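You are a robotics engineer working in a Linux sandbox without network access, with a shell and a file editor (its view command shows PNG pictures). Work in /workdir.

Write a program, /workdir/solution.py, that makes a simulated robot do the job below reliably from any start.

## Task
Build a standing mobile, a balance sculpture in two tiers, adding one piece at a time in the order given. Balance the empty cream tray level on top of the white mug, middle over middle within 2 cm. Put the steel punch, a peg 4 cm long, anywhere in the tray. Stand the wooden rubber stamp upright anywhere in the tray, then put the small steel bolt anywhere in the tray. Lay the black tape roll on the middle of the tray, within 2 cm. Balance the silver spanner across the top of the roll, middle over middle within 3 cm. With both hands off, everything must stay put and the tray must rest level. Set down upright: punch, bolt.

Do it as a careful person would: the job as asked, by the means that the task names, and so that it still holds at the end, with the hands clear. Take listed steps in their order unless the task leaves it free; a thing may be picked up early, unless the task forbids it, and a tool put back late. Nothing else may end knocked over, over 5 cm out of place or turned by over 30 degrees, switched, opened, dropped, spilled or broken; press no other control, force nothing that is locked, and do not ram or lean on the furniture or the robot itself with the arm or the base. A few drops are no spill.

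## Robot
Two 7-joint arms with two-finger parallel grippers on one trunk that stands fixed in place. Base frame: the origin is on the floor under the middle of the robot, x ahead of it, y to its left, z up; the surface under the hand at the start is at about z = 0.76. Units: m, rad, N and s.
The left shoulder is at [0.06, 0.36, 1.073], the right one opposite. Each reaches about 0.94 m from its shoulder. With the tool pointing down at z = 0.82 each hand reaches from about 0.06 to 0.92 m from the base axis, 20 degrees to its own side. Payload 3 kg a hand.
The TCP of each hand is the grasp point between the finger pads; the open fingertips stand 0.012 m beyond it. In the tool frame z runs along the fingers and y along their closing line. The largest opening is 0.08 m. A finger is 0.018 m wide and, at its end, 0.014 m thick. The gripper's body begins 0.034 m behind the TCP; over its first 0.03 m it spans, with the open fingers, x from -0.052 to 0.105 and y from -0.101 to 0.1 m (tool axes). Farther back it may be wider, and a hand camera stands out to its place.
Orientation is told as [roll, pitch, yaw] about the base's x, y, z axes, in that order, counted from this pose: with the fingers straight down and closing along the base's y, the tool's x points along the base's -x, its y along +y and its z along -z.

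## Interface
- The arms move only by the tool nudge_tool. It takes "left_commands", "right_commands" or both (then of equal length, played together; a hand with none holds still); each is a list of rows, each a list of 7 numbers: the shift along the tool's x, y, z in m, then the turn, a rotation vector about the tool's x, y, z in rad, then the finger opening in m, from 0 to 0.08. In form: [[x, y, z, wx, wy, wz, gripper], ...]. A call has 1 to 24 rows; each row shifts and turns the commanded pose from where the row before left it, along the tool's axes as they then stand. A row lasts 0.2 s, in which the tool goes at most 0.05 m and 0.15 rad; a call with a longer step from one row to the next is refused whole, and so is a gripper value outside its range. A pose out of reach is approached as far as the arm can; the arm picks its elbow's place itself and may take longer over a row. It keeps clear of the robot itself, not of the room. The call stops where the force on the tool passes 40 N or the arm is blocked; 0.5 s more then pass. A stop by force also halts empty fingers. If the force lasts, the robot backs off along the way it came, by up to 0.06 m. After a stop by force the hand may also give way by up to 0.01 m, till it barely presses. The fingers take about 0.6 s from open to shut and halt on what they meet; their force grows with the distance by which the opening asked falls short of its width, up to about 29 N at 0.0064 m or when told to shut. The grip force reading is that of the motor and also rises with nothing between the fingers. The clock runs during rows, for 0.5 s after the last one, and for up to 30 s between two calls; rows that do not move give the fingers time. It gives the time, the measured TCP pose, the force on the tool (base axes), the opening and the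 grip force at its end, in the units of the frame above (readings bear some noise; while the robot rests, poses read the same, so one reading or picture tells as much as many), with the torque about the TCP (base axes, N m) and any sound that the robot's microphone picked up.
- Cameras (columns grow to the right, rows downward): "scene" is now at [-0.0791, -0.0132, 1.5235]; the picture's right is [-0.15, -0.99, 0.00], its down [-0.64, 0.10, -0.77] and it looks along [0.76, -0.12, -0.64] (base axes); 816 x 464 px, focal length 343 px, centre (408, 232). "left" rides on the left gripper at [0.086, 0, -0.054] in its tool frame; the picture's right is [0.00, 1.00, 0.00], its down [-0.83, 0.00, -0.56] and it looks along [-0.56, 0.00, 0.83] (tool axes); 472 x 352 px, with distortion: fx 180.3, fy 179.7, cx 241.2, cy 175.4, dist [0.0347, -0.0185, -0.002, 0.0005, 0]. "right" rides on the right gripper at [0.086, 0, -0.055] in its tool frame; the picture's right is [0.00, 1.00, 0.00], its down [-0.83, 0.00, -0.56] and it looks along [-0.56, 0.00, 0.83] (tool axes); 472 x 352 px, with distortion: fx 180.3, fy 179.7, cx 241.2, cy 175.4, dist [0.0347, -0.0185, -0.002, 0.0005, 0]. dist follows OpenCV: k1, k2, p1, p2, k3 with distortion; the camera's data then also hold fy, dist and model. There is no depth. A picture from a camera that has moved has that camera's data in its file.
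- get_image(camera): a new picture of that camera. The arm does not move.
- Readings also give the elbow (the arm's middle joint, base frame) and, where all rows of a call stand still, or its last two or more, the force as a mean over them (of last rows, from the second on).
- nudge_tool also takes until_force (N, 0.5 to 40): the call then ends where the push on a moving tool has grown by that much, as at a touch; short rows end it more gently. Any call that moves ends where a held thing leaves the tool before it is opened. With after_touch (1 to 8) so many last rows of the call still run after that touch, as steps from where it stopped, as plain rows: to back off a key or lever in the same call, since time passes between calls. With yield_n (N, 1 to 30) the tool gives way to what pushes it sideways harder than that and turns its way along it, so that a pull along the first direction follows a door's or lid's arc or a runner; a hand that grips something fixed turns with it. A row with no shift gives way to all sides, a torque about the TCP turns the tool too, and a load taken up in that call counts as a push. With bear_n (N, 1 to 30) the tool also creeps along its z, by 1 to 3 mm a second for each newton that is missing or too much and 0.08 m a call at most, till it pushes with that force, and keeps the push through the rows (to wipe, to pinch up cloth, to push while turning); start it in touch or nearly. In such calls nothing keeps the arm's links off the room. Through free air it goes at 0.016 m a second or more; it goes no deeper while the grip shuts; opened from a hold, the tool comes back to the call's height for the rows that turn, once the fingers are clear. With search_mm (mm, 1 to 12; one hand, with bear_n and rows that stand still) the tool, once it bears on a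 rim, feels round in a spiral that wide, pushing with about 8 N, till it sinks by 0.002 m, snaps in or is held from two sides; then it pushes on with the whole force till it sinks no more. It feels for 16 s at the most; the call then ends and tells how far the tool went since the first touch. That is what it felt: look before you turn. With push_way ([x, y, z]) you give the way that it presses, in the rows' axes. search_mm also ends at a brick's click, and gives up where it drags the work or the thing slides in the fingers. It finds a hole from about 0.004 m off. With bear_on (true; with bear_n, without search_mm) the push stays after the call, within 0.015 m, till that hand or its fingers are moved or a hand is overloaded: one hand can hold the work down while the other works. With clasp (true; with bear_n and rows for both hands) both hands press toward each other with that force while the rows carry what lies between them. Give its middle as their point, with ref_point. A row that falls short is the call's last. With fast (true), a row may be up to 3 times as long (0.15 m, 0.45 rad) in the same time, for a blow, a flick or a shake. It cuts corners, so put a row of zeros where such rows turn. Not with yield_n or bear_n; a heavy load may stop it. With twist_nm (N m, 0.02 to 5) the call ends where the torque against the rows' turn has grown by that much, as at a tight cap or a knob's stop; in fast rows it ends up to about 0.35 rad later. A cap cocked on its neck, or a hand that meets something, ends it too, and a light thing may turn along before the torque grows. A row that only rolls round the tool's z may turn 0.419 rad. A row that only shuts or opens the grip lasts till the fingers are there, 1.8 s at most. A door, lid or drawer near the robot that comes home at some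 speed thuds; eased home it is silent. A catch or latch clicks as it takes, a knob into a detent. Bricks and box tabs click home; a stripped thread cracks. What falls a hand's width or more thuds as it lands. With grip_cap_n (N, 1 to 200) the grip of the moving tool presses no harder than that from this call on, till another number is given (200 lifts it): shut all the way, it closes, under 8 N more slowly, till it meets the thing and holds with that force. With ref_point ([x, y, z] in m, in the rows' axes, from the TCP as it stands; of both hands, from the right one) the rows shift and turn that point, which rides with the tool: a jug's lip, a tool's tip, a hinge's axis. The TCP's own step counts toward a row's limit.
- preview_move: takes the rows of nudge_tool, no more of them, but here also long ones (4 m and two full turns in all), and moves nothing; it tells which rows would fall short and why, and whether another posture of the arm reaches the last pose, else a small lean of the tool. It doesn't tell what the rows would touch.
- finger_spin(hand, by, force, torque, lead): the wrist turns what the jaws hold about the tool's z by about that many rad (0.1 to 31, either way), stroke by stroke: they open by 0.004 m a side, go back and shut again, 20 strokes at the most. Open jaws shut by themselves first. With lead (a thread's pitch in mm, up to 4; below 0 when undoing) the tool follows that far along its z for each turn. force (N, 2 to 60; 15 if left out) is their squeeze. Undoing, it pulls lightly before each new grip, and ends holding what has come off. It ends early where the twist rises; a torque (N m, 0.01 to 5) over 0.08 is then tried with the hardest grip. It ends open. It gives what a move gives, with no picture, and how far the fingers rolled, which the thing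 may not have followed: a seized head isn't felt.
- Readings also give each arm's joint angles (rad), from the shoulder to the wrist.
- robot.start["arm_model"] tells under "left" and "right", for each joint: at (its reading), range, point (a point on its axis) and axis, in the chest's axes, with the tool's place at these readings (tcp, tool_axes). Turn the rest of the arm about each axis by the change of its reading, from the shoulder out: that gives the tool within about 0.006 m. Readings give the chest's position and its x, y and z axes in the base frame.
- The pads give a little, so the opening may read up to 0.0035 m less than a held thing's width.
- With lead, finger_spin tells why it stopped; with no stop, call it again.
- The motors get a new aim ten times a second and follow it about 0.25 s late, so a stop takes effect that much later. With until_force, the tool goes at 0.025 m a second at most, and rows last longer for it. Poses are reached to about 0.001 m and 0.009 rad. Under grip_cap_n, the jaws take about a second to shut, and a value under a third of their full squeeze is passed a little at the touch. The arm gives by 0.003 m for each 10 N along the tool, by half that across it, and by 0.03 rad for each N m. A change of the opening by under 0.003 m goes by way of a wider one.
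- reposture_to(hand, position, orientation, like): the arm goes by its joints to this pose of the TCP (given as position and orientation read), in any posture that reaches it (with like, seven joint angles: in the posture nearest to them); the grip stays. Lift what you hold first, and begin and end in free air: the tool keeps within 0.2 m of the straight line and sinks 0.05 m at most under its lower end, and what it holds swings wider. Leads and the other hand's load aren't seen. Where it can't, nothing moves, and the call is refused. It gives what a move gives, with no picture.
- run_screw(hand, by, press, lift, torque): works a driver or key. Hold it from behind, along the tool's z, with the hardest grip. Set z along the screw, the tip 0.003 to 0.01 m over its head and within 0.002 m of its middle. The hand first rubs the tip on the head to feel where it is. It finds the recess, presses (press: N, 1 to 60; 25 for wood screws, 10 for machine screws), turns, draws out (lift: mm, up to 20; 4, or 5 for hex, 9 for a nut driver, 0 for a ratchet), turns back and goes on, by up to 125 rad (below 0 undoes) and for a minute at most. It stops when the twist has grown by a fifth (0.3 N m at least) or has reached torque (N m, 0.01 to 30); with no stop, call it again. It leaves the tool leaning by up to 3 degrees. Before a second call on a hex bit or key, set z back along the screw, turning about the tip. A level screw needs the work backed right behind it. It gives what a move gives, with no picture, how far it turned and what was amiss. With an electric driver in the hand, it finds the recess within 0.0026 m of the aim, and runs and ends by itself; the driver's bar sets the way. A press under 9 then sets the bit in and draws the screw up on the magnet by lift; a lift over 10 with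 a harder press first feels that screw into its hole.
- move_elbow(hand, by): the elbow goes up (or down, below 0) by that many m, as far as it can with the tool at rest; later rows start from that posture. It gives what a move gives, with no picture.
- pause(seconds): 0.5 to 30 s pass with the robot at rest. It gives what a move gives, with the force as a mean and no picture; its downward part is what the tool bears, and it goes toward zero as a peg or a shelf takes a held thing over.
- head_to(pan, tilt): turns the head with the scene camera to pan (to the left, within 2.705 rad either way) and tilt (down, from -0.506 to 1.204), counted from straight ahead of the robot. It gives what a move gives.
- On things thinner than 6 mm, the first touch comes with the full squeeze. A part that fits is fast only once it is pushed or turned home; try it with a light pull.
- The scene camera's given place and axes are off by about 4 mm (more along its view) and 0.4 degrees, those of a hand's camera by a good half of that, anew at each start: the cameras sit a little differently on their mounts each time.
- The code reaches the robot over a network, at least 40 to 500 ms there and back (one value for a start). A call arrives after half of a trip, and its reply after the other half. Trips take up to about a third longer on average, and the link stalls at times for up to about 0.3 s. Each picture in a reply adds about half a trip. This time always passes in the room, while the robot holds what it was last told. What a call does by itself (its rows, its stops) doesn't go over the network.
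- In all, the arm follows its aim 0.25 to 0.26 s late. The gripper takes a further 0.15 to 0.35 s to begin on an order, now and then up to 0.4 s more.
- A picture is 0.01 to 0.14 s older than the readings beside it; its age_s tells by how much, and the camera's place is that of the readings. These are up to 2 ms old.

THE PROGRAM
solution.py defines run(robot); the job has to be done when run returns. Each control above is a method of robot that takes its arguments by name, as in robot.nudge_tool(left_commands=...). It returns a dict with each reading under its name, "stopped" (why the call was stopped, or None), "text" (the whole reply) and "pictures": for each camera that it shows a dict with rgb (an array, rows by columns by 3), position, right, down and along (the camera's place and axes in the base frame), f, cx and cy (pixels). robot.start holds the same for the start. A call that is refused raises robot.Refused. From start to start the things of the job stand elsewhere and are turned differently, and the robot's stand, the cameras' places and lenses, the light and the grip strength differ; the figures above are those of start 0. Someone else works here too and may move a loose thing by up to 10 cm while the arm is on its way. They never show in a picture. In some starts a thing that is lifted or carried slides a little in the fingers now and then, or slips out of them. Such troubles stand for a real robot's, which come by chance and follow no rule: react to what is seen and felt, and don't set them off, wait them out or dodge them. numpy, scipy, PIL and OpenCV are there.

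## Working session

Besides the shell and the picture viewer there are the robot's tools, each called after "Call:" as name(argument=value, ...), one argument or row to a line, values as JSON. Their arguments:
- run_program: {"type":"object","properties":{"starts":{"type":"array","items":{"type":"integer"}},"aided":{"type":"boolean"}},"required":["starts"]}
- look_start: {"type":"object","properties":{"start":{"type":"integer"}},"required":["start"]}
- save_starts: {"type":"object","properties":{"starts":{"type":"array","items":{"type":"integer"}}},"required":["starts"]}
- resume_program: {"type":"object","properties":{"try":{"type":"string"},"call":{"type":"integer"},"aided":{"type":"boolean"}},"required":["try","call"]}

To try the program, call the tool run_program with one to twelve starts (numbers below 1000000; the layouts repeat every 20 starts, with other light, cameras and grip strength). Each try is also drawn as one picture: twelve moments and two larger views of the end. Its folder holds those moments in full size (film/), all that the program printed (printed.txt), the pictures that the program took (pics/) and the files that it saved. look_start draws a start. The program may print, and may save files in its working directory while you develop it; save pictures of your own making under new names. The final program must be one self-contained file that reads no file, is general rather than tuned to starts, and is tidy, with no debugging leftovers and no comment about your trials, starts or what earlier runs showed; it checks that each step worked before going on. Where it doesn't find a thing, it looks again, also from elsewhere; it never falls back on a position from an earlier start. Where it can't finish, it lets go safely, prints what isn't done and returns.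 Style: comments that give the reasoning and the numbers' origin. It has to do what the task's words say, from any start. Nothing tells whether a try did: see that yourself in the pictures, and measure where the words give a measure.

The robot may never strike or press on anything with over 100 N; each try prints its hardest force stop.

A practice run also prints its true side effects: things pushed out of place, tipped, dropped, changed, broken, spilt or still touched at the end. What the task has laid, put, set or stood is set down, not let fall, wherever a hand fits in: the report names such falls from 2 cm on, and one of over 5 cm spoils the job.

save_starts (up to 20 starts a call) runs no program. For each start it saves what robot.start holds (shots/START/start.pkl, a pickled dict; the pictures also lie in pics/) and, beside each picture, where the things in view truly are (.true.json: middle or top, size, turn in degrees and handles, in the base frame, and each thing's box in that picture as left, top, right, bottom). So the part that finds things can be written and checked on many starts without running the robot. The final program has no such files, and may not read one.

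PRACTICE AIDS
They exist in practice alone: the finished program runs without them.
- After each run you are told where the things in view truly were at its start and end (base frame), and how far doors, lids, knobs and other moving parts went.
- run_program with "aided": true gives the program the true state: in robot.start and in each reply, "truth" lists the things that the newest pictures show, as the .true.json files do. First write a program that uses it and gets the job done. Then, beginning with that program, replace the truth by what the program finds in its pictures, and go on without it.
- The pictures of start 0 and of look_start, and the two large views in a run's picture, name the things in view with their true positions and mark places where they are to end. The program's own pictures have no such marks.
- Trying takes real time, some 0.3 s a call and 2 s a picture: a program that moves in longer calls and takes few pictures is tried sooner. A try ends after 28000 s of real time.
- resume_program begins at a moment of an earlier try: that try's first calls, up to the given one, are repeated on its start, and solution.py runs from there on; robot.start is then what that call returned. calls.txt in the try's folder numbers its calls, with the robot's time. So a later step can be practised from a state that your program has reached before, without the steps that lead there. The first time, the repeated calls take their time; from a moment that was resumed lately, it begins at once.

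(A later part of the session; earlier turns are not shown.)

```bash
cd /workdir; cat src/c_plan.py
```

```text
# --------------------------------------------------------------------------------------
# Planning: which hand takes a thing, how, by which route, and where it is set down.
# --------------------------------------------------------------------------------------

# height: of the TCP along the thing's own axis; width: of the part between the pads, as the
# fingers read it; play: by which they are wider on the way in; skews and shifts: of the hand
# against a thing that has fallen over.
Hold = namedtuple("Hold", "height width play skews shifts", defaults=(0.023, (0.0,), (0.0,)))
HOLDS = {
    "tray": Hold(0.019, 0.004),     # the wall, fingertips 3 mm over the floor
    "punch": Hold(0.028, 0.009),    # the shank, above the foot
    "stamp": Hold(0.055, 0.024),    # the knob's widest part
    "bolt": Hold(0.021, 0.007),     # the shank, above the head
    "roll": Hold(0.034, 0.019),     # the wall: the roll is wider than the hand
    "spanner": Hold(0.0042, 0.013),  # the shaft's middle
}
# For a propped spanner's upper end, the deepest first. Its ring is 21 mm wide, its jaws 29.
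END_HOLDS = [Hold(0.0042, 0.025, 0.03, shifts=(shift,)) for shift in (0.072, 0.079, 0.085)]
# How high each is carried over the bench: just so that it falls clear of the fingers should it slip out.
LIFT = {"tray": 0.025, "punch": 0.028, "stamp": 0.031, "bolt": 0.022, "roll": 0.030, "spanner": 0.018}
LET_GO = 0.012      # the fingers open by this much to let go: 5 mm of play on each side
SCANT = 0.003       # the clearance that has to do where a thing is hemmed in
ENOUGH = 0.008      # least clearance planned for: sight is good to about 3 mm, the arm to 2
PLENTY = 0.025      # more clearance than this earns nothing
BERTH = 0.018       # kept beside and over things in passing
ALOFT = 0.105       # an empty hand travels this high: over the mug, wherever that may be
# The hand's pitch. Upright fingers first; a leaning hand reaches farther, or past a tall
# neighbour. To stand a fallen thing up, it leans as far as the bench allows, first one way
# and then the other.
UPRIGHT, LEANING, RIGHTING = (0.0,), (-0.55, -0.3, 0.25, 0.45, 0.65), (-0.55, 0.85)

Goal = namedtuple("Goal", "pose any_yaw cost", defaults=(0.0,))
Move = namedtuple("Move", "score hand hold pick place")


def tip_depth(pitch):
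    """How far the fingertips' lowest corner is under the TCP."""
    return 0.012 * np.cos(pitch) + 0.009 * abs(np.sin(pitch))


def makeshift_holds(name, pose):
    """Holds for getting a thing out of a tight spot: with little play, the spanner off its middle,
    and what has fallen over askew (the closing pads turn it straight), by its foot, or end to end."""
    hold = HOLDS[name]
    holds = [hold._replace(play=LET_GO)]
    if name == "spanner":
        holds += [holds[0]._replace(shifts=(-shift, shift)) for shift in (0.015, 0.03)]
    elif fallen(pose) and name != "tray":
        foot, length = np.vstack(SHAPES[name].parts[0]), RIMS[name][:, 2].max()
        across = transform(pose, foot) @ unit(np.cross(UP, pose[:3, 2]))
        holds += [hold._replace(skews=(-0.5, -0.25, 0.25, 0.5)),
                  Hold(foot[:, 2].mean(), np.ptp(across) - 0.001, LET_GO + 0.002, (-0.15, 0.0, 0.15))]
        if name in PEGS:
            holds.append(Hold(length / 2, length, LET_GO + 0.002, (1.42, 1.57, 1.72), (-0.005, 0.0, 0.005)))
    return holds


def grasps(name, pose, hold, pitch):
    """The tool poses that hold a thing."""
    hub, own = transform(pose, hold.height * UP), yaw_of(pose)
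    if name == "spanner" and not propped(name, pose):
        # Fingertips 1 mm over the bench, or as far under a slanting shaft as the pads are wide.
        hub[2] += tip_depth(pitch) - 0.0032 - 0.009 * abs(pose[2, 0])
    hub[2] = max(hub[2], extent(name, pose)[0] + tip_depth(pitch) + 0.001)
    if name == "tray":      # the middle of a long wall, the shortest lever, unless that lies aslant
        half, way = (0.093, own + np.pi / 2) if abs(pose[2, 1]) < 0.2 else (0.108, own)
        spots = [(side * half * heading(way), way + flip) for side in (-1, 1) for flip in (-np.pi / 2, np.pi / 2)]
    elif name == "roll":    # anywhere round the wall, with either finger in the hole
        spots = [(0.0478 * heading(yaw + side), yaw) for yaw in TURNS for side in (-np.pi / 2, np.pi / 2)]
    elif name == "spanner":
        uphill = np.copysign(1, pose[2, 0]) * pose[:3, 0]
        spots = [(shift * uphill, own + flip) for shift in hold.shifts for flip in (0, np.pi)]
    elif fallen(pose):
        yaws = [np.arctan2(pose[1, 2], pose[0, 2]) + skew + flip for skew in hold.skews for flip in (0, np.pi)]
        spots = [(shift * heading(yaw), yaw) for yaw in yaws for shift in hold.shifts]
    else:                   # shanks and knob are round
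        spots = [(0, yaw + own * (name == "stamp")) for yaw in TURNS]
    tools = [tool_frame(hub + offset, yaw, pitch) for offset, yaw in spots]
    # A leaning tray, or the stamp's block on its narrow end, may be in the way of the hand's body.
    own_points, body = transform(pose, RIMS[name]), hand_boxes(0.0)[:2]
    return [tool for tool in tools if not fallen(pose) or box_distance(transform(inverse(tool), own_points), body) > SCANT]


def set_downs(name, goal, held):
    """The tool poses that bring a thing, held at this pose in the tool frame, to the goal.
    Where the bench keeps the hand from pitching far enough, a peg is set down on its
    foot's edge: it tips over only from 0.45 rad on, so from 0.3 it rights itself."""
    up = held[:3, :3] @ goal.pose[2, :3]
    wanted, level = np.arctan2(up[0], -up[2]), extent(name, goal.pose)[0]
    for pitch in wanted - np.sign(wanted) * np.arange(0, 0.1 if name == "spanner" else 0.31, 0.03):
        tool = tool_frame((0, 0, 0), 0, pitch)
        thing = tool @ held
        tool = shifted(tool, [-thing[0, 3], -thing[1, 3], max(level - extent(name, thing)[0], BENCH_Z + tip_depth(pitch))])
        if -0.6 < pitch < 1.3 and body_height(tool) > 0.004:
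            turn = goal.pose[:3, :3] @ thing[:3, :3].T
            yaws = TURNS if goal.any_yaw else [np.arctan2(turn[1, 0] - turn[0, 1], turn[0, 0] + turn[1, 1])]
            return [frame(goal.pose[:3, 3] * [1, 1, 0], yaw) @ tool for yaw in yaws]
    return []


class Space:
    """Rates tool poses among some things. mishaps: (hand, tool pose) pairs that went wrong;
    least: the clearance that a pose must have."""

    def __init__(self, things, bench, mishaps, least):
        self.points, self.bench, self.mishaps, self.least = obstacle_points(things), bench, mishaps, least
        self.clutter, self.known = bench.clutter(), {}
        self.body = hand_points(0.0)

    def rate(self, hand, tools, opening):
        """A score for each pose, about its clearance in m; -inf if it can't be used."""
        keys = [(hand, opening, (np.round(tool[:3], 3) + 0.0).tobytes()) for tool in tools]
        fresh = [k for k, key in enumerate(keys) if key not in self.known]
        if fresh:
            poses = np.array([tools[k] for k in fresh])
            reachable, span, twist, wrist, elbow = arm_posture(hand, poses)
            reachable &= arm_posture(hand, poses + frame(0.1 * UP) - np.eye(4))[0]     # and the way in
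            for i, k in enumerate(fresh):
                self.known[keys[k]] = -np.inf
                if not reachable[i]:
                    continue
                room = min(hand_clearance(poses[i], opening, self.points),
                           link_clearance(wrist[i], elbow[i], self.points) - 0.01)
                if room >= self.least:
                    self.known[keys[k]] = min(room, PLENTY) - self.strain(hand, poses[i], span[i], twist[i])
        return np.array([self.known[key] for key in keys])

    def strain(self, hand, tool, span, twist):
        """What a pose loses for a stretched arm, a wrist near its stop, a leaning hand, a hand
        low over clutter, or a mishap there; scaled to compare with m of clearance. A second
        mishap rules it out."""
        body = transform(tool, self.body)
        body = body[self.bench.at(self.clutter, body)]
        over_clutter = np.clip(BENCH_Z + 0.07 - body[:, 2], 0, 0.03).sum()
        mishaps = sum(other == hand and apart(tool, pose) < 0.04 and np.linalg.norm(turn_between(tool, pose)) < 0.4
                      for other, pose in self.mishaps)
        return (0.15 * max(span - 0.66, 0) + 0.15 * max(0.31 - span, 0) + 0.0005 * abs(twist + 0.4)
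                + 0.012 * abs(pitch_of(tool)) + min(0.1 * over_clutter, 0.03) + (0, 0.02, np.inf)[min(mishaps, 2)])


def best_place(name, hand, held, width, goals, space, like=None):
    """The best (score, tool pose) for setting down a thing that is held, or None. like: a
    pose to stay with, unless another is clearly better."""
    options = [(tool, goal.cost) for goal in goals for tool in set_downs(name, goal, held)]
    if not options:
        return None
    tools, costs = zip(*options)
    scores = space.rate(hand, tools, width + LET_GO) - costs
    if like is not None:
        scores -= [0.03 * min(abs(wrap(yaw_of(tool) - yaw_of(like))) + 10 * apart(tool, like), 0.3) for tool in tools]
    k = int(np.argmax(scores))
    return (scores[k], tools[k]) if np.isfinite(scores[k]) else None


def picks(name, pose, space, pitches, holds=None):
    """The usable grasps as (score, hand, hold, tool pose), best first."""
    found = []
    for hold in holds or [HOLDS[name]]:
        tools = [tool for pitch in pitches for tool in grasps(name, pose, hold, pitch)]
        found += [(score, hand, hold, tool) for hand in HANDS
                  for score, tool in zip(space.rate(hand, tools, hold.width + hold.play), tools) if np.isfinite(score)]
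    return sorted(found, key=lambda pick: -pick[0])


def best_move(name, pose, options, goals, space):
    """The best way to take a thing by one of these picks to one of the goals, or None."""
    best = None
    for score, hand, hold, tool in options:
        if best and score * 1.2 + 0.2 * PLENTY <= best.score:
            break
        place = best_place(name, hand, inverse(tool) @ pose, hold.width, goals, space)
        if place:
            # The tighter end counts most; a shorter turn of the wrist breaks ties.
            total = min(score, place[0]) + 0.2 * (score + place[0]) - 0.0003 * abs(wrap(yaw_of(place[1]) - yaw_of(tool)))
            if not best or total > best.score:
                best = Move(total, hand, hold, tool, place[1])
    return best


def direct_move(name, pose, goals, space, pitches):
    return best_move(name, pose, picks(name, pose, space, pitches), goals, space)


def goals_on_tray(name, things):
    """Where a piece may go, given what stands on the mug so far.

    The tray (120 g) tips when the common weight leaves the mug's rim, 39 mm from the
    middle. The roll needs the inner 57.5 mm, so the punch (45 g) stands just outside that,
    at one end, and draws the weight 22 mm off; the stamp (30 g) at the other end draws
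    it back. The bolt (10 g) goes beside the punch, where the tall stamp is out of the
    hand's way. The spanner lies across the tray, so that it points at neither."""
    tray = things["tray"]
    floor = frame(tray[:3, 3] + TRAY_FLOOR * UP, yaw_of(tray))
    if name == "punch":
        return [Goal(floor @ frame((end * 0.080, 0, 0)), True) for end in (-1, 1)]
    end = np.sign(transform(inverse(floor), things["punch"][:3, 3])[0])
    if name == "stamp":     # midway between the roll's place and the wall
        return [Goal(floor @ frame((-end * 0.082, 0, 0), yaw), False) for yaw in (-np.pi / 2, np.pi / 2)]
    if name == "bolt":
        return [Goal(floor @ frame((end * 0.060, side * 0.056, 0)), True) for side in (-1, 1)]
    if name == "roll":
        return [Goal(floor, True)]
    top = things["roll"][:3, 3] + (ROLL_TOP - SHAFT_UNDER) * UP
    face = RESTS[name][int(things[name][2, 2] < 0)]
    return [Goal(frame(top, yaw_of(tray) + side * np.pi / 2 + skew) @ face, False, 0.01 * abs(skew))
            for side in (-1, 1) for skew in (0, -0.4, 0.4)]


def goals_of(name, things):
    """Where a thing may go in the sculpture. The tray is best with a long side toward the roll and
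    the spanner, which then needn't pass over the other pieces, and with both ends in easy reach."""
    if name != "tray":
        return goals_on_tray(name, things)
    top = things["mug"][:3, 3] + MUG_TOP * UP
    traffic = unit((things["roll"][:3, 3] + things["spanner"][:3, 3] - 2 * top) * [1, 1, 0])

    def cost(yaw):
        radii = [min(np.linalg.norm((top + end * heading(yaw) - SHOULDER[hand])[:2]) for hand in HANDS) for end in (-0.082, 0.082)]
        return 0.008 * abs(traffic @ heading(yaw)) + 0.2 * (max(max(radii) - 0.72, 0) + max(0.36 - min(radii), 0))
    return [Goal(frame(top, yaw), False, cost(yaw)) for yaw in TURNS]


def free_spots(name, rest, near, hands, obstacles, bench):
    """Goals on the bare bench for a thing in this posture, near a place and with room for
    a hand round them, best first. hands: groups of hands; one of each must reach there.
    obstacles: sets of things to keep away from."""
    from_things = np.min([bench.room(bench.covered_by(things)) for things in obstacles], 0)
    from_rest = np.minimum(bench.room(bench.clutter()), bench.room(~bench.top) - 0.03)
    spots = Bench.GRID[::6, ::6].reshape(-1, 3)
    for group in hands:
        radii = [np.linalg.norm((spots - SHOULDER[hand])[:, :2], axis=1) for hand in group]
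        spots = spots[np.any([(radius > 0.37) & (radius < 0.78) for radius in radii], 0)] if group else spots[:0]
    # A long or fallen thing has to point a way that suits the hand; the others may point anywhere.
    pointed = name in ("tray", "spanner") or fallen(rest)
    corners = transform(rest, RIMS[name])
    footprint = lattice(corners.min(0) * [1, 1, 0], corners.max(0) * [1, 1, 0], 0.02)
    goals = []
    for yaw in TURNS[::3] if pointed else [0]:
        points = spots[:, None] + transform(frame(yaw=yaw), footprint)
        room, margin = bench.at(from_things, points).min(1), bench.at(from_rest, points).min(1)
        costs = (np.linalg.norm((spots - near)[:, :2], axis=1) + 4 * np.maximum(0.11 - room, 0)
                 + 2 * np.maximum(0.06 - margin, 0))
        goals += [Goal(frame(spots[k], yaw) @ rest, not pointed, 0.02 * costs[k])
                  for k in np.flatnonzero((room > 0.025) & (margin > 0.015))]
    return sorted(goals, key=lambda goal: goal.cost)


def route(arm, aim, things, bench):
    """Tool poses from above where the hand is to above the aim, over everything on the way.
    A load is kept low and over the bench, and round things rather than over them where a
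    wider or tighter arc does that: a slip is then a short fall on bare bench."""
    relief, from_edge = bench.relief(things, BERTH), bench.room(~bench.top)
    body = hand_points(arm.opening)
    if arm.load:
        # The smaller copies of its edges fill its underside: the mug would fit between the tray's.
        body = np.vstack([body] + [transform(arm.held, RIMS[arm.load][::3] * (scale, scale, 1)) for scale in (1, 0.6, 0.2)])
    lift = LIFT.get(arm.load, ALOFT)
    berth = BERTH * (2 if arm.load == "tray" else 1)    # the hand's camera can't see the tray sag
    under_link = np.array([0.06 * (heading(angle) - UP) for angle in TURNS[::4]])
    best = None
    for bulge in (0, -0.06, 0.06, -0.13, 0.13) if arm.load else (0,):
        tools = arm.arc_to(aim, bulge)
        reachable, _, _, wrist, elbow = arm_posture(arm.hand, tools)
        if bulge and not reachable.all():
            continue
        points = body @ tools[:, :3, :3].transpose(0, 2, 1) + tools[:, None, :3, 3]
        swept = np.cumsum(np.r_[0, np.linalg.norm(np.diff(points[..., :2], axis=0), axis=2).mean(1)])
        points = np.hstack([points] + [(wrist + share * (elbow - wrist))[:, None] + under_link for share in (0, 0.3)])
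        floor = bench.at(relief, points)
        lacking = np.maximum(floor + berth * (floor > 0), lift) + BENCH_Z - points[..., 2]
        needs = tools[:, 2, 3] + lacking.max(1)
        heights = np.max(needs - 2.5 * np.abs(swept - swept[:, None]), axis=1)      # climbs of 68 degrees
        tools[:, 2, 3] = heights if arm.load else np.maximum(heights, tools[:, 2, 3])
        centres = (tools @ arm.held if arm.load else tools)[:, :3, 3]
        risk = 0.03 + centres[:, 2] - BENCH_Z + 6 * np.maximum(0.06 - bench.at(from_edge, centres), 0)
        cost = np.sum(risk[1:] * np.linalg.norm(np.diff(centres, axis=0), axis=1))
        if not best or cost < best[0]:
            best = cost, tools
    return best[1]


def hover_height(name, pose):
    """The TCP's height for a good look at the whole of a thing."""
    low, high = extent(name, pose)
    return max(high + 0.085, low + (0.17 if name == "tray" else ALOFT + 0.016))


def vantages(name, things, z, space, arms):
    """Places at the height z for a close look at a thing, as (hand, tool pose, camera's
    place), best first: little of it hidden, room round the hand, and a short way there."""
    pose, found = things[name], []
    base, outline = middle(name, pose), transform(pose, RIMS[name][::4])
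    for arm in arms.values():
        tools = [tool_frame(base + (z + extra - base[2]) * (np.tan(pitch) * heading(yaw) + UP), yaw, pitch)
                 for yaw in TURNS[::2] for pitch in (0, -0.35, 0.35) for extra in (0, 0.06)]
        for tool, score in zip(tools, space.rate(arm.hand, tools, WIDE_OPEN)):
            if np.isfinite(score):
                eye = (tool @ arm.camera)[:3, 3]
                hidden = screen(eye, name, pose, things)(outline).mean()
                if propped(name, pose):     # seen along its length, it is a mere mirror of the bench
                    hidden += 1 - abs(unit(eye - pose[:3, 3]) @ pose[:3, 2])
                way = apart(tool, arm.tool) + 0.1 * abs(wrap(yaw_of(tool) - yaw_of(arm.tool)))
                found.append((score - 0.05 * hidden - 0.01 * way - 0.1 * (tool[2, 3] - z), arm.hand, tool, eye))
    return [entry[1:] for entry in sorted(found, key=lambda entry: -entry[0])]
```

```bash
cd /workdir; cat src/d2_find.py
```

```text
# --------------------------------------------------------------------------------------
# Finding a thing: its colour gives places to try, its edges decide.
# --------------------------------------------------------------------------------------

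# colour: the map in which it makes a blob; size: that blob's radius; period: the turn after
# which it looks the same (0 if round); least: the edge score from which a fit counts, set
# between what the thing itself and what other things score; share: the least part of its
# outline that has its colour (polished steel mirrors the bench, the roll is mostly black).
Look = namedtuple("Look", "colour size period least share")
LOOKS = {"tray": Look("pale", 0.070, np.pi, 0.55, 0.75), "mug": Look("pale", 0.035, 2 * np.pi, 0.50, 0.7),
         "roll": Look("wood", 0.035, 0, 0.45, 0.0), "stamp": Look("wood", 0.018, np.pi, 0.40, 0.4),
         "spanner": Look("pale", 0.040, 2 * np.pi, 0.38, 0.3), "punch": Look("pale", 0.010, np.pi, 0.40, 0.05),
         "bolt": Look("pale", 0.007, np.pi / 3, 0.27, 0.05)}
STEEL = ("spanner", "punch", "bolt")


def ramp(values, low, high):
    return np.clip((values - low) / (high - low), 0, 1)


def colours(view):
    """How much each pixel looks like the green bench, like wood or card, or pale. Ratios
    make this independent of the light."""
    red, green, blue = cv2.GaussianBlur(view.rgb, (0, 0), 0.7).transpose(2, 0, 1)
    bench = ramp((green - red) / (green + red + 20), 0.06, 0.14) * ramp(green / (blue + 1), 0.85, 1.0)
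    warmth = (red - blue) / (red + blue + 20)       # white is within 0.1 of 0 in any light
    wood = ramp(warmth, 0.10, 0.18) * (red > green)
    level = np.median(green[bench > 0.9]) if np.any(bench > 0.9) else 100
    pale = (1 - bench) * (1 - wood) * ramp(warmth, -0.20, -0.14) * ramp(green / level, 0.4, 0.8)
    return {name: (values * view.open).astype(np.float32) for name, values in dict(bench=bench, wood=wood, pale=pale).items()}


def silhouette(view, things, grow=0):
    """1 where the things appear, widened by so many pixels."""
    mask = np.zeros(view.open.shape, np.uint8)
    for name, pose in things.items():
        for part in SHAPES[name].parts:
            pixels = view.project(along(contour(view.eye, part, pose), 0.002)[0])
            pixels = pixels[pixels[:, 0] > -1000]
            if len(pixels) > 2:
                cv2.fillConvexPoly(mask, cv2.convexHull((4 * pixels).round().astype(np.int32)), 1, shift=2)
    return cv2.dilate(mask, cv2.getStructuringElement(cv2.MORPH_ELLIPSE, (2 * grow + 1,) * 2))


def colouring(view, name, pose, things):
    """The share of each colour inside a thing's outline, and of bench in a band round it."""
    per_mm = 0.001 * view.focal[0] / max((pose[:3, 3] - view.eye) @ view.axes[2], 0.02)
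    body = silhouette(view, {name: pose})
    distance = cv2.distanceTransform(1 - body, cv2.DIST_L2, 3)
    free = (view.open > 0) & (silhouette(view, without(things, name), 2) == 0)
    inside, band = free & (body > 0), free & (distance > 1.2 + per_mm) & (distance < 2.5 + 8 * per_mm)
    shares = {colour: values[inside].sum() / max(inside.sum(), 1) for colour, values in view.colours.items()}
    return shares, view.colours["bench"][band].sum() / max(band.sum(), 1)


def fit_thing(view, name, pose, things, shift, turn=0.12, rounds=6):
    """The best fit of a thing that may have slid and turned so far on what it rests on."""
    hidden = screen(view.eye, name, pose, things)
    freedoms = sliding(stance(name, pose), shift, shift, turn if LOOKS[name].period else 0)
    return fit_edges(view, lambda pose: edges(view, name, pose, hidden), pose, freedoms, middle(name, pose), rounds)


def merit(fit):
    """A fit's score, less where little of the thing is in sight: few edges fit anywhere."""
    return fit.score * min(fit.seen / 0.6, 1)


def poses_near(view, name, spot, things, shift, rests):
    """The best fitting poses of a thing near a spot, however it is turned: one in each posture."""
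    for rest in rests:
        period = 2 * np.pi if fallen(rest) else LOOKS[name].period
        count = max(int(np.ceil(period / 0.45)), 1)
        rough = [fit_thing(view, name, frame(spot, yaw) @ rest, things, shift, period / count / 2, 2)
                 for yaw in np.linspace(0, period, count, endpoint=False)]
        fine = [fit_thing(view, name, fit.pose, things, shift / 4) for fit in sorted(rough, key=merit)[-3:]]
        yield max(fine, key=merit).pose


def with_handle(view, mug, things):
    """The mug, turned so that it covers most of what is pale. Its edges alone would rather have the
    handle out of sight, where it can't misfit."""
    gain = (view.colours["pale"] - 0.5 * view.open) * (1 - silhouette(view, without(things, "mug"), 2))
    return max((mug @ frame(yaw=yaw) for yaw in np.arange(48) * np.pi / 24),
               key=lambda pose: np.sum(gain * silhouette(view, {"mug": pose})))


def lying_lines(things):
    """The poses in which the spanner can lie across the sculpture. It rests on the highest chord
    between two supports, one on each side of its middle, if that is not too steep to hold it."""
    spots = transform(at_height(things["tray"], 0), lattice((-0.1, -0.085, 0), (0.1, 0.085, 0), 0.005))
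    arms = np.arange(0.002, 0.085, 0.004)
    for yaw in TURNS / 2:
        ahead, behind = (shaft_supports(spots[:, None] + way * arms[:, None] * heading(yaw), things) for way in (1, -1))
        slopes = ((ahead[:, :, None] - behind[:, None]) / (arms[:, None] + arms)).reshape(len(spots), -1)
        levels = np.tile(behind, len(arms)) + slopes * np.tile(arms, len(arms))
        for spot, level, slope in zip(spots, levels.max(1), slopes[np.arange(len(spots)), levels.argmax(1)]):
            if abs(slope) < 1.1:
                yield frame(spot + (level - SHAFT_UNDER) * UP, yaw, -np.arctan(slope))


def standing_line(touch, outward, offset):
    """The spanner with one end on the bench, leaning on this point of the tray's wall. offset:
    of that end from under the point, outward and along the wall."""
    across = np.cross(UP, outward)
    foot = touch * [1, 1, 0] + offset[0] * outward + offset[1] * across + (BENCH_Z + 0.002) * UP
    x = unit(touch - foot)
    y = unit(across - x * (across @ x))
    pose = frame(foot + 0.085 * x)
    pose[:3, :3] = np.transpose([x, y, np.cross(x, y)])
    return pose @ frame(-0.0042 * UP)


def wall_points(tray):
    """Points just outside the tray's rim, each with the way outward."""
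    points, directions = along(transform(tray, box(0.114, 0.099, TRAY_TOP, 0.016)), 0.007)
    return list(zip(points, np.cross(directions, UP)))


def standing_lines(tray, near):
    """The poses in which a spanner that fell off the sculpture near some place can stand on the
    bench: it is longer than the tray is high."""
    for touch, outward in wall_points(tray):
        if np.linalg.norm((touch - near)[:2]) < 0.14:
            yield from (standing_line(touch, outward, offset) for offset in lattice((-0.03, -0.05), (0.12, 0.05), 0.008))


def likeliest_lines(views, lines, things, count):
    """Some distinct ones of the spanner's poses that have edges along the two sides of its shaft."""
    lines, sides = np.array(list(lines)).reshape(-1, 4, 4), lattice((-0.08, -0.0065, 0.005), (0.08, 0.0065, 0.005), 0.016)
    scores = np.zeros(len(lines))
    for view, first in itertools.product(views, range(0, len(lines), 2000)):
        poses = lines[first:first + 2000]
        points = sides @ poses[:, :3, :3].transpose(0, 2, 1) + poses[:, None, :3, 3]
        matches = np.sum(view.sample(view.field(3), view.project(points)) * view.crossings(points, poses[:, None, :3, 0]), -1)
        points = points.reshape(-1, 3)
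        unseen = along_walls(view.eye, things["tray"], points)
        for name, ceiling in (("tray", 0.0), ("roll", ROLL_TOP - 0.01)):
            if name in things:
                loop = contour(view.eye, SHAPES[name].parts[0], things[name])
                unseen |= covers(view.eye, loop, points, 0) & (points[:, 2] < things[name][2, 3] + ceiling)
        scores[first:first + 2000] += np.where(unseen.reshape(matches.shape), 0, matches).mean(1)
    chosen = []
    for line in lines[np.argsort(-scores)[:400]]:
        if all(np.abs(transform(line, sides) - transform(other, sides)).max() > 0.015 for other in chosen):
            chosen.append(line)
    return chosen[:count]


def lodged_poses(views, things, near):
    """The best fitting poses of a spanner that has fallen on the sculpture or against it."""
    options = [(line, roll) for line in likeliest_lines(views, lying_lines(things), things, 8) for roll in (0, np.pi)]
    options += [(line, roll) for line in likeliest_lines(views, standing_lines(things["tray"], near), things, 5)
                for roll in TURNS[::3]]
    fits = []
    for (line, roll), end in itertools.product(options, (0, np.pi)):
        pose = line @ frame(0.0042 * UP, end, roll=roll) @ frame(-0.0042 * UP)
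        freedoms = sliding(line, 0.02 if tilt_of(line) < 0.8 else 0.004, 0.006, 0.08) + [(0, 0, 0, *0.12 * line[:3, 1])]
        for view in views:
            hidden = screen(view.eye, "spanner", pose, things)
            fit = fit_edges(view, lambda pose: edges(view, "spanner", pose, hidden), pose, freedoms)
            pose, freedoms = fit.pose, 0.5 * np.array(freedoms)
        fits.append(fit)
    return [fit.pose for fit in sorted(fits, key=merit)[-8:]]


def best_fit(views, name, poses, things):
    """The pose that the views agree on best. A mishap has to show clearly; most of all a spanner
    on edge, whose outline is little more than a line and fits along any straight edge."""
    def agreed(pose):
        fits = [fit_thing(view, name, pose, things, 0.002) for view in views]
        doubt = 0.12 if on_edge(name, pose) else 0.03 if tilt_of(stance(name, pose)) > 1e-3 else 0.02 * (not upright(name, pose))
        if name == "spanner" and "tray" in things and extent(name, pose)[0] > BENCH_Z + 0.002:
            shaft = transform(pose, lattice((-0.08, 0, 0.004), (0.08, 0, 0.004), 0.004))
            doubt += np.any(shaft[:, 2] < shaft_supports(shaft, things) - 0.008)    # it can't pass through things
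        return fits[-1]._replace(score=np.mean([fit.score for fit in fits]) - doubt)
    return max(map(agreed, poses), key=merit)


def fit_leaning(view, poses):
    """The best fit of a tray that leans on the mug, from the likeliest of these poses. Free to
    tilt, its edges would fit the shadows inside it as well, so only its pale outline is used."""
    patches, _ = ndimage.label(ndimage.binary_opening(view.colours["pale"] > 0.5, np.ones((5, 5))))
    middles = view.project(np.array([pose[:3, 3] for pose in poses]))
    votes = np.bincount(ndimage.map_coordinates(patches, middles.T[::-1], order=0), minlength=2)
    pale = ndimage.binary_fill_holes(patches == 1 + np.argmax(votes[1:]))
    depth = ndimage.distance_transform_edt(pale) - ndimage.distance_transform_edt(~pale)

    def overlap(pose):
        body = silhouette(view, {"tray": pose}) * view.open > 0
        return np.sum(body & pale) / max(np.sum(body | pale), 1)

    def refined(pose):
        for scale in (10, 3, 1):        # pixels of misfit from which a point counts less
            points = along(contour(view.eye, SHAPES["tray"].parts[0], pose), 0.008)[0]
            points = points[view.sample(view.open, view.project(points)) > 0.99]
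            if len(points) < 30:
                return Fit(0.0, 0.0, pose)

            def misfit(motion):
                pixels = view.project(transform(moved(np.eye(4), motion, pose[:3, 3]), points))
                return ndimage.map_coordinates(depth, pixels.T[::-1], order=1, mode="nearest")
            most = np.repeat([0.03, 0.3], 3)
            best = optimize.least_squares(misfit, np.zeros(6), bounds=(-most, most), x_scale=most,
                                          loss="cauchy", f_scale=scale, max_nfev=20)
            pose = moved(pose, best.x, pose[:3, 3])
        return fit_thing(view, "tray", pose, {}, 0.001, 0.005)
    return max(map(refined, sorted(poses, key=overlap)[-10:]), key=lambda fit: overlap(fit.pose))


def leaning_poses(mug):
    """Poses of a tray that has tipped over the mug's rim, and slid down to the bench or been
    caught by the handle."""
    poses = [frame(mug[:3, 3] + 0.04 * heading(yaw) + MUG_TOP * UP, yaw, tilt) @ frame((slid, 0, 0), turn)
             for yaw in TURNS for tilt in (0.5, 0.7, 0.9, 1.1) for slid in (0.0, 0.04, 0.08) for turn in TURNS[:12:3]]
    return [pose for pose in poses if extent("tray", pose)[0] > BENCH_Z - 0.015]


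def seeds(view, name, things, region, count=5):
    """Places on the bench at which the picture has a blob of the thing's colour and size."""
    look, unknown = LOOKS[name], 1 - silhouette(view, without(things, name), 2)
    pixels = view.project(Bench.GRID + RIMS[name][:, 2].max() / 2 * UP)
    plan = view.sample(view.colours[look.colour] * unknown, pixels)
    if name in STEEL:       # small and slim: where the bench is mostly covered, it is something else
        clutter = view.sample((view.open - view.colours["bench"] - view.colours["wood"]) * unknown, pixels)
        plan *= ramp(cv2.GaussianBlur(clutter, (0, 0), 0.02 / Bench.CELL), 0.55, 0.3)
    sigma = 0.7 * look.size / Bench.CELL
    blob = cv2.GaussianBlur(plan, (0, 0), sigma) - cv2.GaussianBlur(plan, (0, 0), 2.5 * sigma)
    peaks = (blob == ndimage.maximum_filter(blob, 2 * int(sigma) + 3)) & region & (blob > 0.01)
    return list(Bench.GRID[peaks][np.argsort(-blob[peaks])[:count]])


def seeds_in_tray(view, name, things, count=3):
    """Places on the tray's floor at which the picture has something darker than the floor."""
    tray = things["tray"]
    cells = np.dstack([*np.meshgrid(np.linspace(-0.1, 0.1, 101), np.linspace(-0.085, 0.085, 86)), np.full((86, 101), TRAY_FLOOR)])
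    floor = transform(tray, cells)
    pixels = view.project(floor + 0.004 * UP)
    pieces = {other: things[other] for other in PIECES if other in things and other != name}
    free = view.sample(view.open * (1 - silhouette(view, pieces, 2)), pixels) > 0.9
    if not free.any():
        return []
    blue = view.sample(view.rgb, pixels)[..., 2]
    dark = free * ramp(blue / np.median(blue[free]), 0.8, 0.5)
    blob = cv2.GaussianBlur(dark, (0, 0), 350 * LOOKS[name].size)
    peaks = (blob == ndimage.maximum_filter(blob, 11)) & (blob > 0.02)
    return list(floor[peaks][np.argsort(-blob[peaks])[:count]])


def plausible(view, name, fit, things):
    """Whether a fit is good enough, and has the right colours, to be the thing."""
    look = LOOKS[name]
    if merit(fit) < look.least * (1 if view.on_hand else 0.8):      # the head's picture is coarser
        return False
    for other, pose in without(things, name, "tray", "roll").items() if name not in ("tray", "roll") else ():
        if np.linalg.norm(middle(name, fit.pose) - middle(other, pose)) < (0.009 if "spanner" in (name, other) else 0.015):
            return False        # that is the other thing
    if name == "tray" and view.on_hand and raised(name, fit.pose) and not fallen(fit.pose):
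        return fit.score > 0.65         # a level tray fits to 0.73 or more, a tipped one to 0.57 at most
    if name in PEGS and extent(name, fit.pose)[0] > BENCH_Z + 0.002:    # the tray's own edges fit a peg astride its wall
        return in_tray(things["tray"], transform(fit.pose, RIMS[name]) + UP).mean() > 0.75
    if extent(name, fit.pose)[0] > BENCH_Z + 0.002 or propped(name, fit.pose):
        return True         # the colours are for things that have the bench behind them
    inside, bench_around = colouring(view, name, fit.pose, things)
    # Steel has bench all round it, unless it is at the bench's edge; it then has to fit a third better.
    alone = bench_around > (0.35 if fit.score > 1.35 * look.least else 0.6)
    return inside[look.colour] >= look.share and (alone or name not in STEEL)


def search(view, name, things, region, rests):
    """The plausible fits of a thing in a picture."""
    spots = seeds(view, name, things, region)
    if name in PIECES and "tray" in things and not fallen(things["tray"]):
        spots += seeds_in_tray(view, name, things)
    base = {"tray": "mug", "spanner": "roll"}.get(name)
    if base in things:
        spots.append(at_height(things[base], level_under(name, things[base][:3, 3], things))[:3, 3])
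    shift = {"tray": 0.04, "roll": 0.055}.get(name, max(LOOKS[name].size, 0.014))   # how far off a seed may be
    fits = [best_fit([view], name, poses_near(view, name, spot, things, shift, rests), things) for spot in spots]
    if not any(plausible(view, name, fit, things) for fit in fits):
        if name == "tray" and "mug" in things:
            fits = [fit_leaning(view, leaning_poses(things["mug"]))]
        elif name == "spanner" and tray_is_up(things):
            fits = [best_fit([view], name, lodged_poses([view], things, view.eye), things)]
    return [fit for fit in fits if plausible(view, name, fit, things)]


def fit_held(view, name, pose, tool):
    """Where a thing hangs in the fingers, given where it should. It may have slid down or
    swung; that is believed only if it fits clearly better, as the hand shades the thing."""
    across = tool[:3, 1]

    def fit(sunk, sink, swing):
        freedoms = [(0, 0, sink, 0, 0, 0), (0, 0, 0, *swing * across), (0, 0, 0, *0.6 * swing * np.cross(across, UP)),
                    (0, 0, 0, 0, 0, 0.1)]
        return fit_edges(view, lambda pose: edges(view, name, pose), shifted(pose, -sunk * UP), freedoms, tool[:3, 3])
    slid = max((fit(sunk, 0.005, 0.15) for sunk in (0.004, 0.013, 0.022)), key=lambda fit: fit.score)
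    return slid.pose if slid.score > fit(0, 0.002, 0.04).score + 0.14 else pose
```

```bash
cd /workdir; cat src/b_arm.py
```

```text
# --------------------------------------------------------------------------------------
# The arms: what they reach, what they would touch, and how they are moved.
# --------------------------------------------------------------------------------------

HANDS = ("left", "right")
SIDE = {"left": 1.0, "right": -1.0}
SHOULDER = {hand: np.array([0.06, 0.36 * SIDE[hand], 1.073]) for hand in HANDS}
# Link lengths from robot.start["arm_model"].
UPPER_ARM, FOREARM, WRIST_OFFSET, WRIST_BACK = 0.3266, 0.3928, 0.088, 0.207
# The last joint's range, counted toward the arm's own side, less 0.3 rad because the arm
# swings its elbow as it likes.
TWIST_RANGE = (-3.35, 1.78)
# The joints of a parked arm with its elbow up; the left arm's count the other way round.
PARKED = (-0.45, -0.34, -0.52, 2.38, -0.19, 1.06, 0.14)
WIDE_OPEN = 0.08


def other_hand(hand):
    return HANDS[hand == "left"]


def arm_posture(hand, tools):
    """Elbow-up posture for each tool pose: (reachable, stretch, twist, wrist, elbow)."""
    z_axis = tools[:, :3, 2]
    top = tools[:, :3, 3] - WRIST_BACK * z_axis
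    forearm = radial = unit((top - SHOULDER[hand]) * [1, 1, 0])
    for _ in range(4):
        outward = unit(forearm - z_axis * np.sum(forearm * z_axis, 1, keepdims=True))
        wrist = top - WRIST_OFFSET * outward
        span = np.linalg.norm(wrist - SHOULDER[hand], axis=1, keepdims=True)
        line = (wrist - SHOULDER[hand]) / span
        above = unit(UP - line * line[:, 2:])
        foot = (UPPER_ARM ** 2 - FOREARM ** 2 + span ** 2) / (2 * span)
        rise = np.sqrt(np.maximum(UPPER_ARM ** 2 - foot ** 2, 0))
        elbow = SHOULDER[hand] + foot * line + rise * above
        # The wrist's offset continues the forearm; where that points along the tool, the
        # arm keeps the offset radial by swinging its elbow.
        forearm = unit(wrist - elbow) + 0.3 * radial
    twist = SIDE[hand] * np.arctan2(-np.sum(outward * tools[:, :3, 1], 1),
                                    -np.sum(outward * tools[:, :3, 0], 1))
    twist = wrap(twist - np.mean(TWIST_RANGE)) + np.mean(TWIST_RANGE)
    span = span[:, 0]
    # From shoulder to wrist the arm spans 0.719 m when straight and about 0.25 m when folded.
    reachable = ((span > 0.27) & (span < 0.705) & (np.sum(outward * radial, 1) > 0.6)
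                 & (twist > TWIST_RANGE[0]) & (twist < TWIST_RANGE[1]))
    return reachable, span, twist, wrist, elbow


def hand_boxes(opening):
    """The hand as boxes (lowest corner, highest corner) in the tool frame."""
    boxes = [((-0.052, -0.101, -0.105), (0.040, 0.101, -0.034)),    # body
             ((0.030, -0.030, -0.105), (0.105, 0.030, -0.034)),     # camera and its bracket
             ((-0.055, -0.055, -0.270), (0.055, 0.055, -0.105))]    # flange and last link
    # A finger: its tip, then two steps for the slope out to its root.
    for half_width, inner, outer, z0, z1 in ((0.009, 0.0, 0.014, -0.004, 0.012),
                                             (0.010, 0.003, 0.020, -0.016, -0.004),
                                             (0.011, 0.008, 0.027, -0.034, -0.016)):
        near, far = opening / 2 + inner, opening / 2 + outer
        boxes += [((-half_width, near, z0), (half_width, far, z1)),
                  ((-half_width, -far, z0), (half_width, -near, z1))]
    return np.array(boxes)


def hand_points(opening):
    return np.vstack([lattice(low, high, 0.025) for low, high in hand_boxes(opening)])


def box_distance(points, boxes):
    """Smallest signed distance from any of the points to any of the boxes."""
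    if len(points) == 0:
        return np.inf
    middle, half = boxes.mean(1), (boxes[:, 1] - boxes[:, 0]) / 2
    over = np.abs(points[:, None] - middle) - half
    return (np.linalg.norm(np.maximum(over, 0), axis=2) + np.minimum(over.max(2), 0)).min()


def hand_clearance(tool, opening, points):
    local = transform(inverse(tool), points)
    return box_distance(local[np.abs(local[:, :2]).max(1) < 0.14], hand_boxes(opening))


def body_height(tool):
    """How far a leaning hand's body and camera are above the bench. Their corners are
    rounded off; these points were measured by touch."""
    return transform(tool, [(-0.052, 0, -0.045), (0.077, 0, -0.034), (0.105, 0, -0.054)])[:, 2].min() - BENCH_Z


def link_clearance(wrist, elbow, points):
    """Distance from the wrist and forearm, taken as 0.12 m thick and 0.22 m wide."""
    points = points[points[:, 2] > wrist[2] - 0.12]
    if len(points) == 0:
        return np.inf
    along = unit(elbow - wrist)
    across = unit(np.cross(UP, along))
    local = (points - wrist) @ np.array([along, across, np.cross(along, across)]).T
    return np.linalg.norm(local - np.clip(local, [0, -0.05, 0], [FOREARM, 0.05, 0]), axis=1).min() - 0.06


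class Trouble(Exception):
    """A step didn't work; the job goes on from a new look at the things concerned."""


class Dropped(Trouble):
    """The thing in the hand has left it."""


class Blocked(Trouble):
    """An arm met something or didn't get where it was sent."""


class Impasse(Trouble):
    """A thing can't be found, or there is no way to move it as things stand."""

    def __init__(self, name, reason):
        super().__init__(f"the {name} {reason}")
        self.name = name


class Arm:
    """One arm. Each move starts from the measured pose, so errors don't add up."""

    def __init__(self, robot, hand):
        self.robot, self.hand = robot, hand
        self.opening = WIDE_OPEN
        self.load = self.held = None    # the thing in the hand, and its pose in the tool frame
        self.read(robot.start)
        self.camera = camera_on_hand(robot.start["pictures"][hand], self)

    def read(self, reply):
        roll, pitch, yaw = reply[self.hand + "_orientation"]
        self.tool = frame(reply[self.hand + "_position"], yaw, pitch, roll) @ FINGERS_DOWN
        self.gap = reply[self.hand + "_finger_gap"]
        self.joints = reply[self.hand + "_joint angles"]

    def empty(self):
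        """The thinnest thing held, the tray's wall, keeps the fingers 3.7 mm apart."""
        return self.gap < 0.002

    def send(self, motions, **options):
        """Runs rows of motion; gives the reason if they were stopped."""
        rows = [[float(v) for v in motion] + [float(self.opening)] for motion in motions]
        try:
            reply = self.robot.nudge_tool(**{self.hand + "_commands": rows}, **options)
        except self.robot.Refused as refusal:
            raise Blocked(f"a move of the {self.hand} hand was refused: {refusal}")
        self.read(reply)
        lost = "left the tool" in (reply["stopped"] or "")
        if self.load and (lost or self.empty()):
            raise Dropped(f"the {self.load} slipped out of the hand")
        # A loss at the very end of one call stops the next in its first row.
        return self.send(motions, **options) if lost else reply["stopped"]

    def follow(self, poses, step, **options):
        """Runs through the poses at up to step m and 0.13 rad a row. Speeding up and slowing
        down over three rows halves the error at the end and is gentle on the load."""
        poses = [self.tool, *poses]
        cost = np.cumsum([0] + [max(np.linalg.norm(b[:3, 3] - a[:3, 3]) / step,
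                                    np.linalg.norm(turn_between(a, b)) / 0.13, 1e-6)
                                for a, b in zip(poses, poses[1:])])
        calls = int(np.ceil(cost[-1] / 20))
        count = int(np.ceil(cost[-1] / calls)) + 3
        speeds = np.minimum(np.minimum(np.arange(count) + 1, np.arange(count, 0, -1)), 4)
        for call in range(calls):
            rows, before = [], self.tool
            for mark in (call + np.cumsum(speeds) / speeds.sum()) / calls * cost[-1]:
                k = min(np.searchsorted(cost, mark), len(poses) - 1)
                after = between(poses[k - 1], poses[k], (mark - cost[k - 1]) / (cost[k] - cost[k - 1]))
                rows.append([*transform(inverse(before), after[:3, 3]), *turn_between(before, after)])
                before = after
            stopped = self.send(rows, **options)
            if stopped:
                raise Blocked(f"the {self.hand} hand was {stopped}")
            if (np.linalg.norm(self.tool[:3, 3] - before[:3, 3]) > 0.012
                    or np.linalg.norm(turn_between(self.tool, before)) > 0.08):
                raise Blocked(f"the {self.hand} hand fell short of its aim")

    def go(self, aim, step=0.03, **options):
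        self.follow([aim], step, **options)

    def rise_to(self, z, step=0.03):
        if z > self.tool[2, 3] + 0.002:
            self.go(at_height(self.tool, z), step)

    def settle(self, aim, step, **options):
        """Goes to the aim and trims away the millimetre or two by which a move misses."""
        for _ in range(4):
            if (np.linalg.norm(self.tool[:3, 3] - aim[:3, 3]) < 0.0008
                    and np.linalg.norm(turn_between(self.tool, aim)) < 0.01):
                return
            self.go(aim, step, **options)

    def arc_to(self, aim, bulge=0.0):
        """Poses along a path in polar coordinates about the shoulder: between two reachable
        poses it stays reachable, and the wrist turns the way that avoids its stop."""
        def polar(tool, twist):
            dx, dy = tool[:2, 3] - SHOULDER[self.hand][:2]
            azimuth = np.arctan2(dy, dx)
            guess = SIDE[self.hand] * twist
            turn = guess + wrap(yaw_of(tool) - azimuth - guess)
            return np.array([np.hypot(dx, dy), azimuth, tool[2, 3], turn, pitch_of(tool)])
        start, end = polar(self.tool, self.joints[6]), polar(aim, arm_posture(self.hand, aim[None])[2][0])
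        # A load is turned before it comes near its place.
        shares = np.minimum(np.linspace(0, [1, 1, 1, 1.6, 1.6] if self.load else np.ones(5), 61), 1)
        stages = start + shares * (end - start)
        stages[:, 0] += bulge * np.sin(np.linspace(0, np.pi, 61))
        return np.array([tool_frame(SHOULDER[self.hand] * [1, 1, 0] + radius * heading(azimuth) + z * UP,
                                    azimuth + turn, pitch) for radius, azimuth, z, turn, pitch in stages])

    def unwind(self):
        """As the arm swings its elbow, its first and third joints wind up against each other,
        till one meets its stop. This takes them back, and needs the room of the parking place."""
        if abs(self.joints[2] - PARKED[2]) > 0.4:
            try:
                self.read(self.robot.reposture_to(hand=self.hand, position=self.tool[:3, 3].tolist(), like=list(PARKED),
                                                  orientation=[0.0, 0.0, float(yaw_of(self.tool))]))
            except self.robot.Refused as refusal:
                print(f"The {self.hand} arm keeps its posture: {refusal}")

    def set_fingers(self, opening):
        self.opening = opening
        self.send([[0] * 6] * 2)

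    def feel_down(self, z, step=0.001, force=0.6):
        """Goes straight down, to the height z at most; tells whether it touched something.
        0.6 N is just over the sensor's noise, and half of what tips the empty tray."""
        depth = self.tool[2, 3] - z
        count = max(int(np.ceil(depth / step)), 1)
        row = [*(self.tool[:3, :3].T @ (-depth / count * UP)), 0, 0, 0]
        return any(self.send([row] * min(24, count - first), until_force=force) for first in range(0, count, 24))
```

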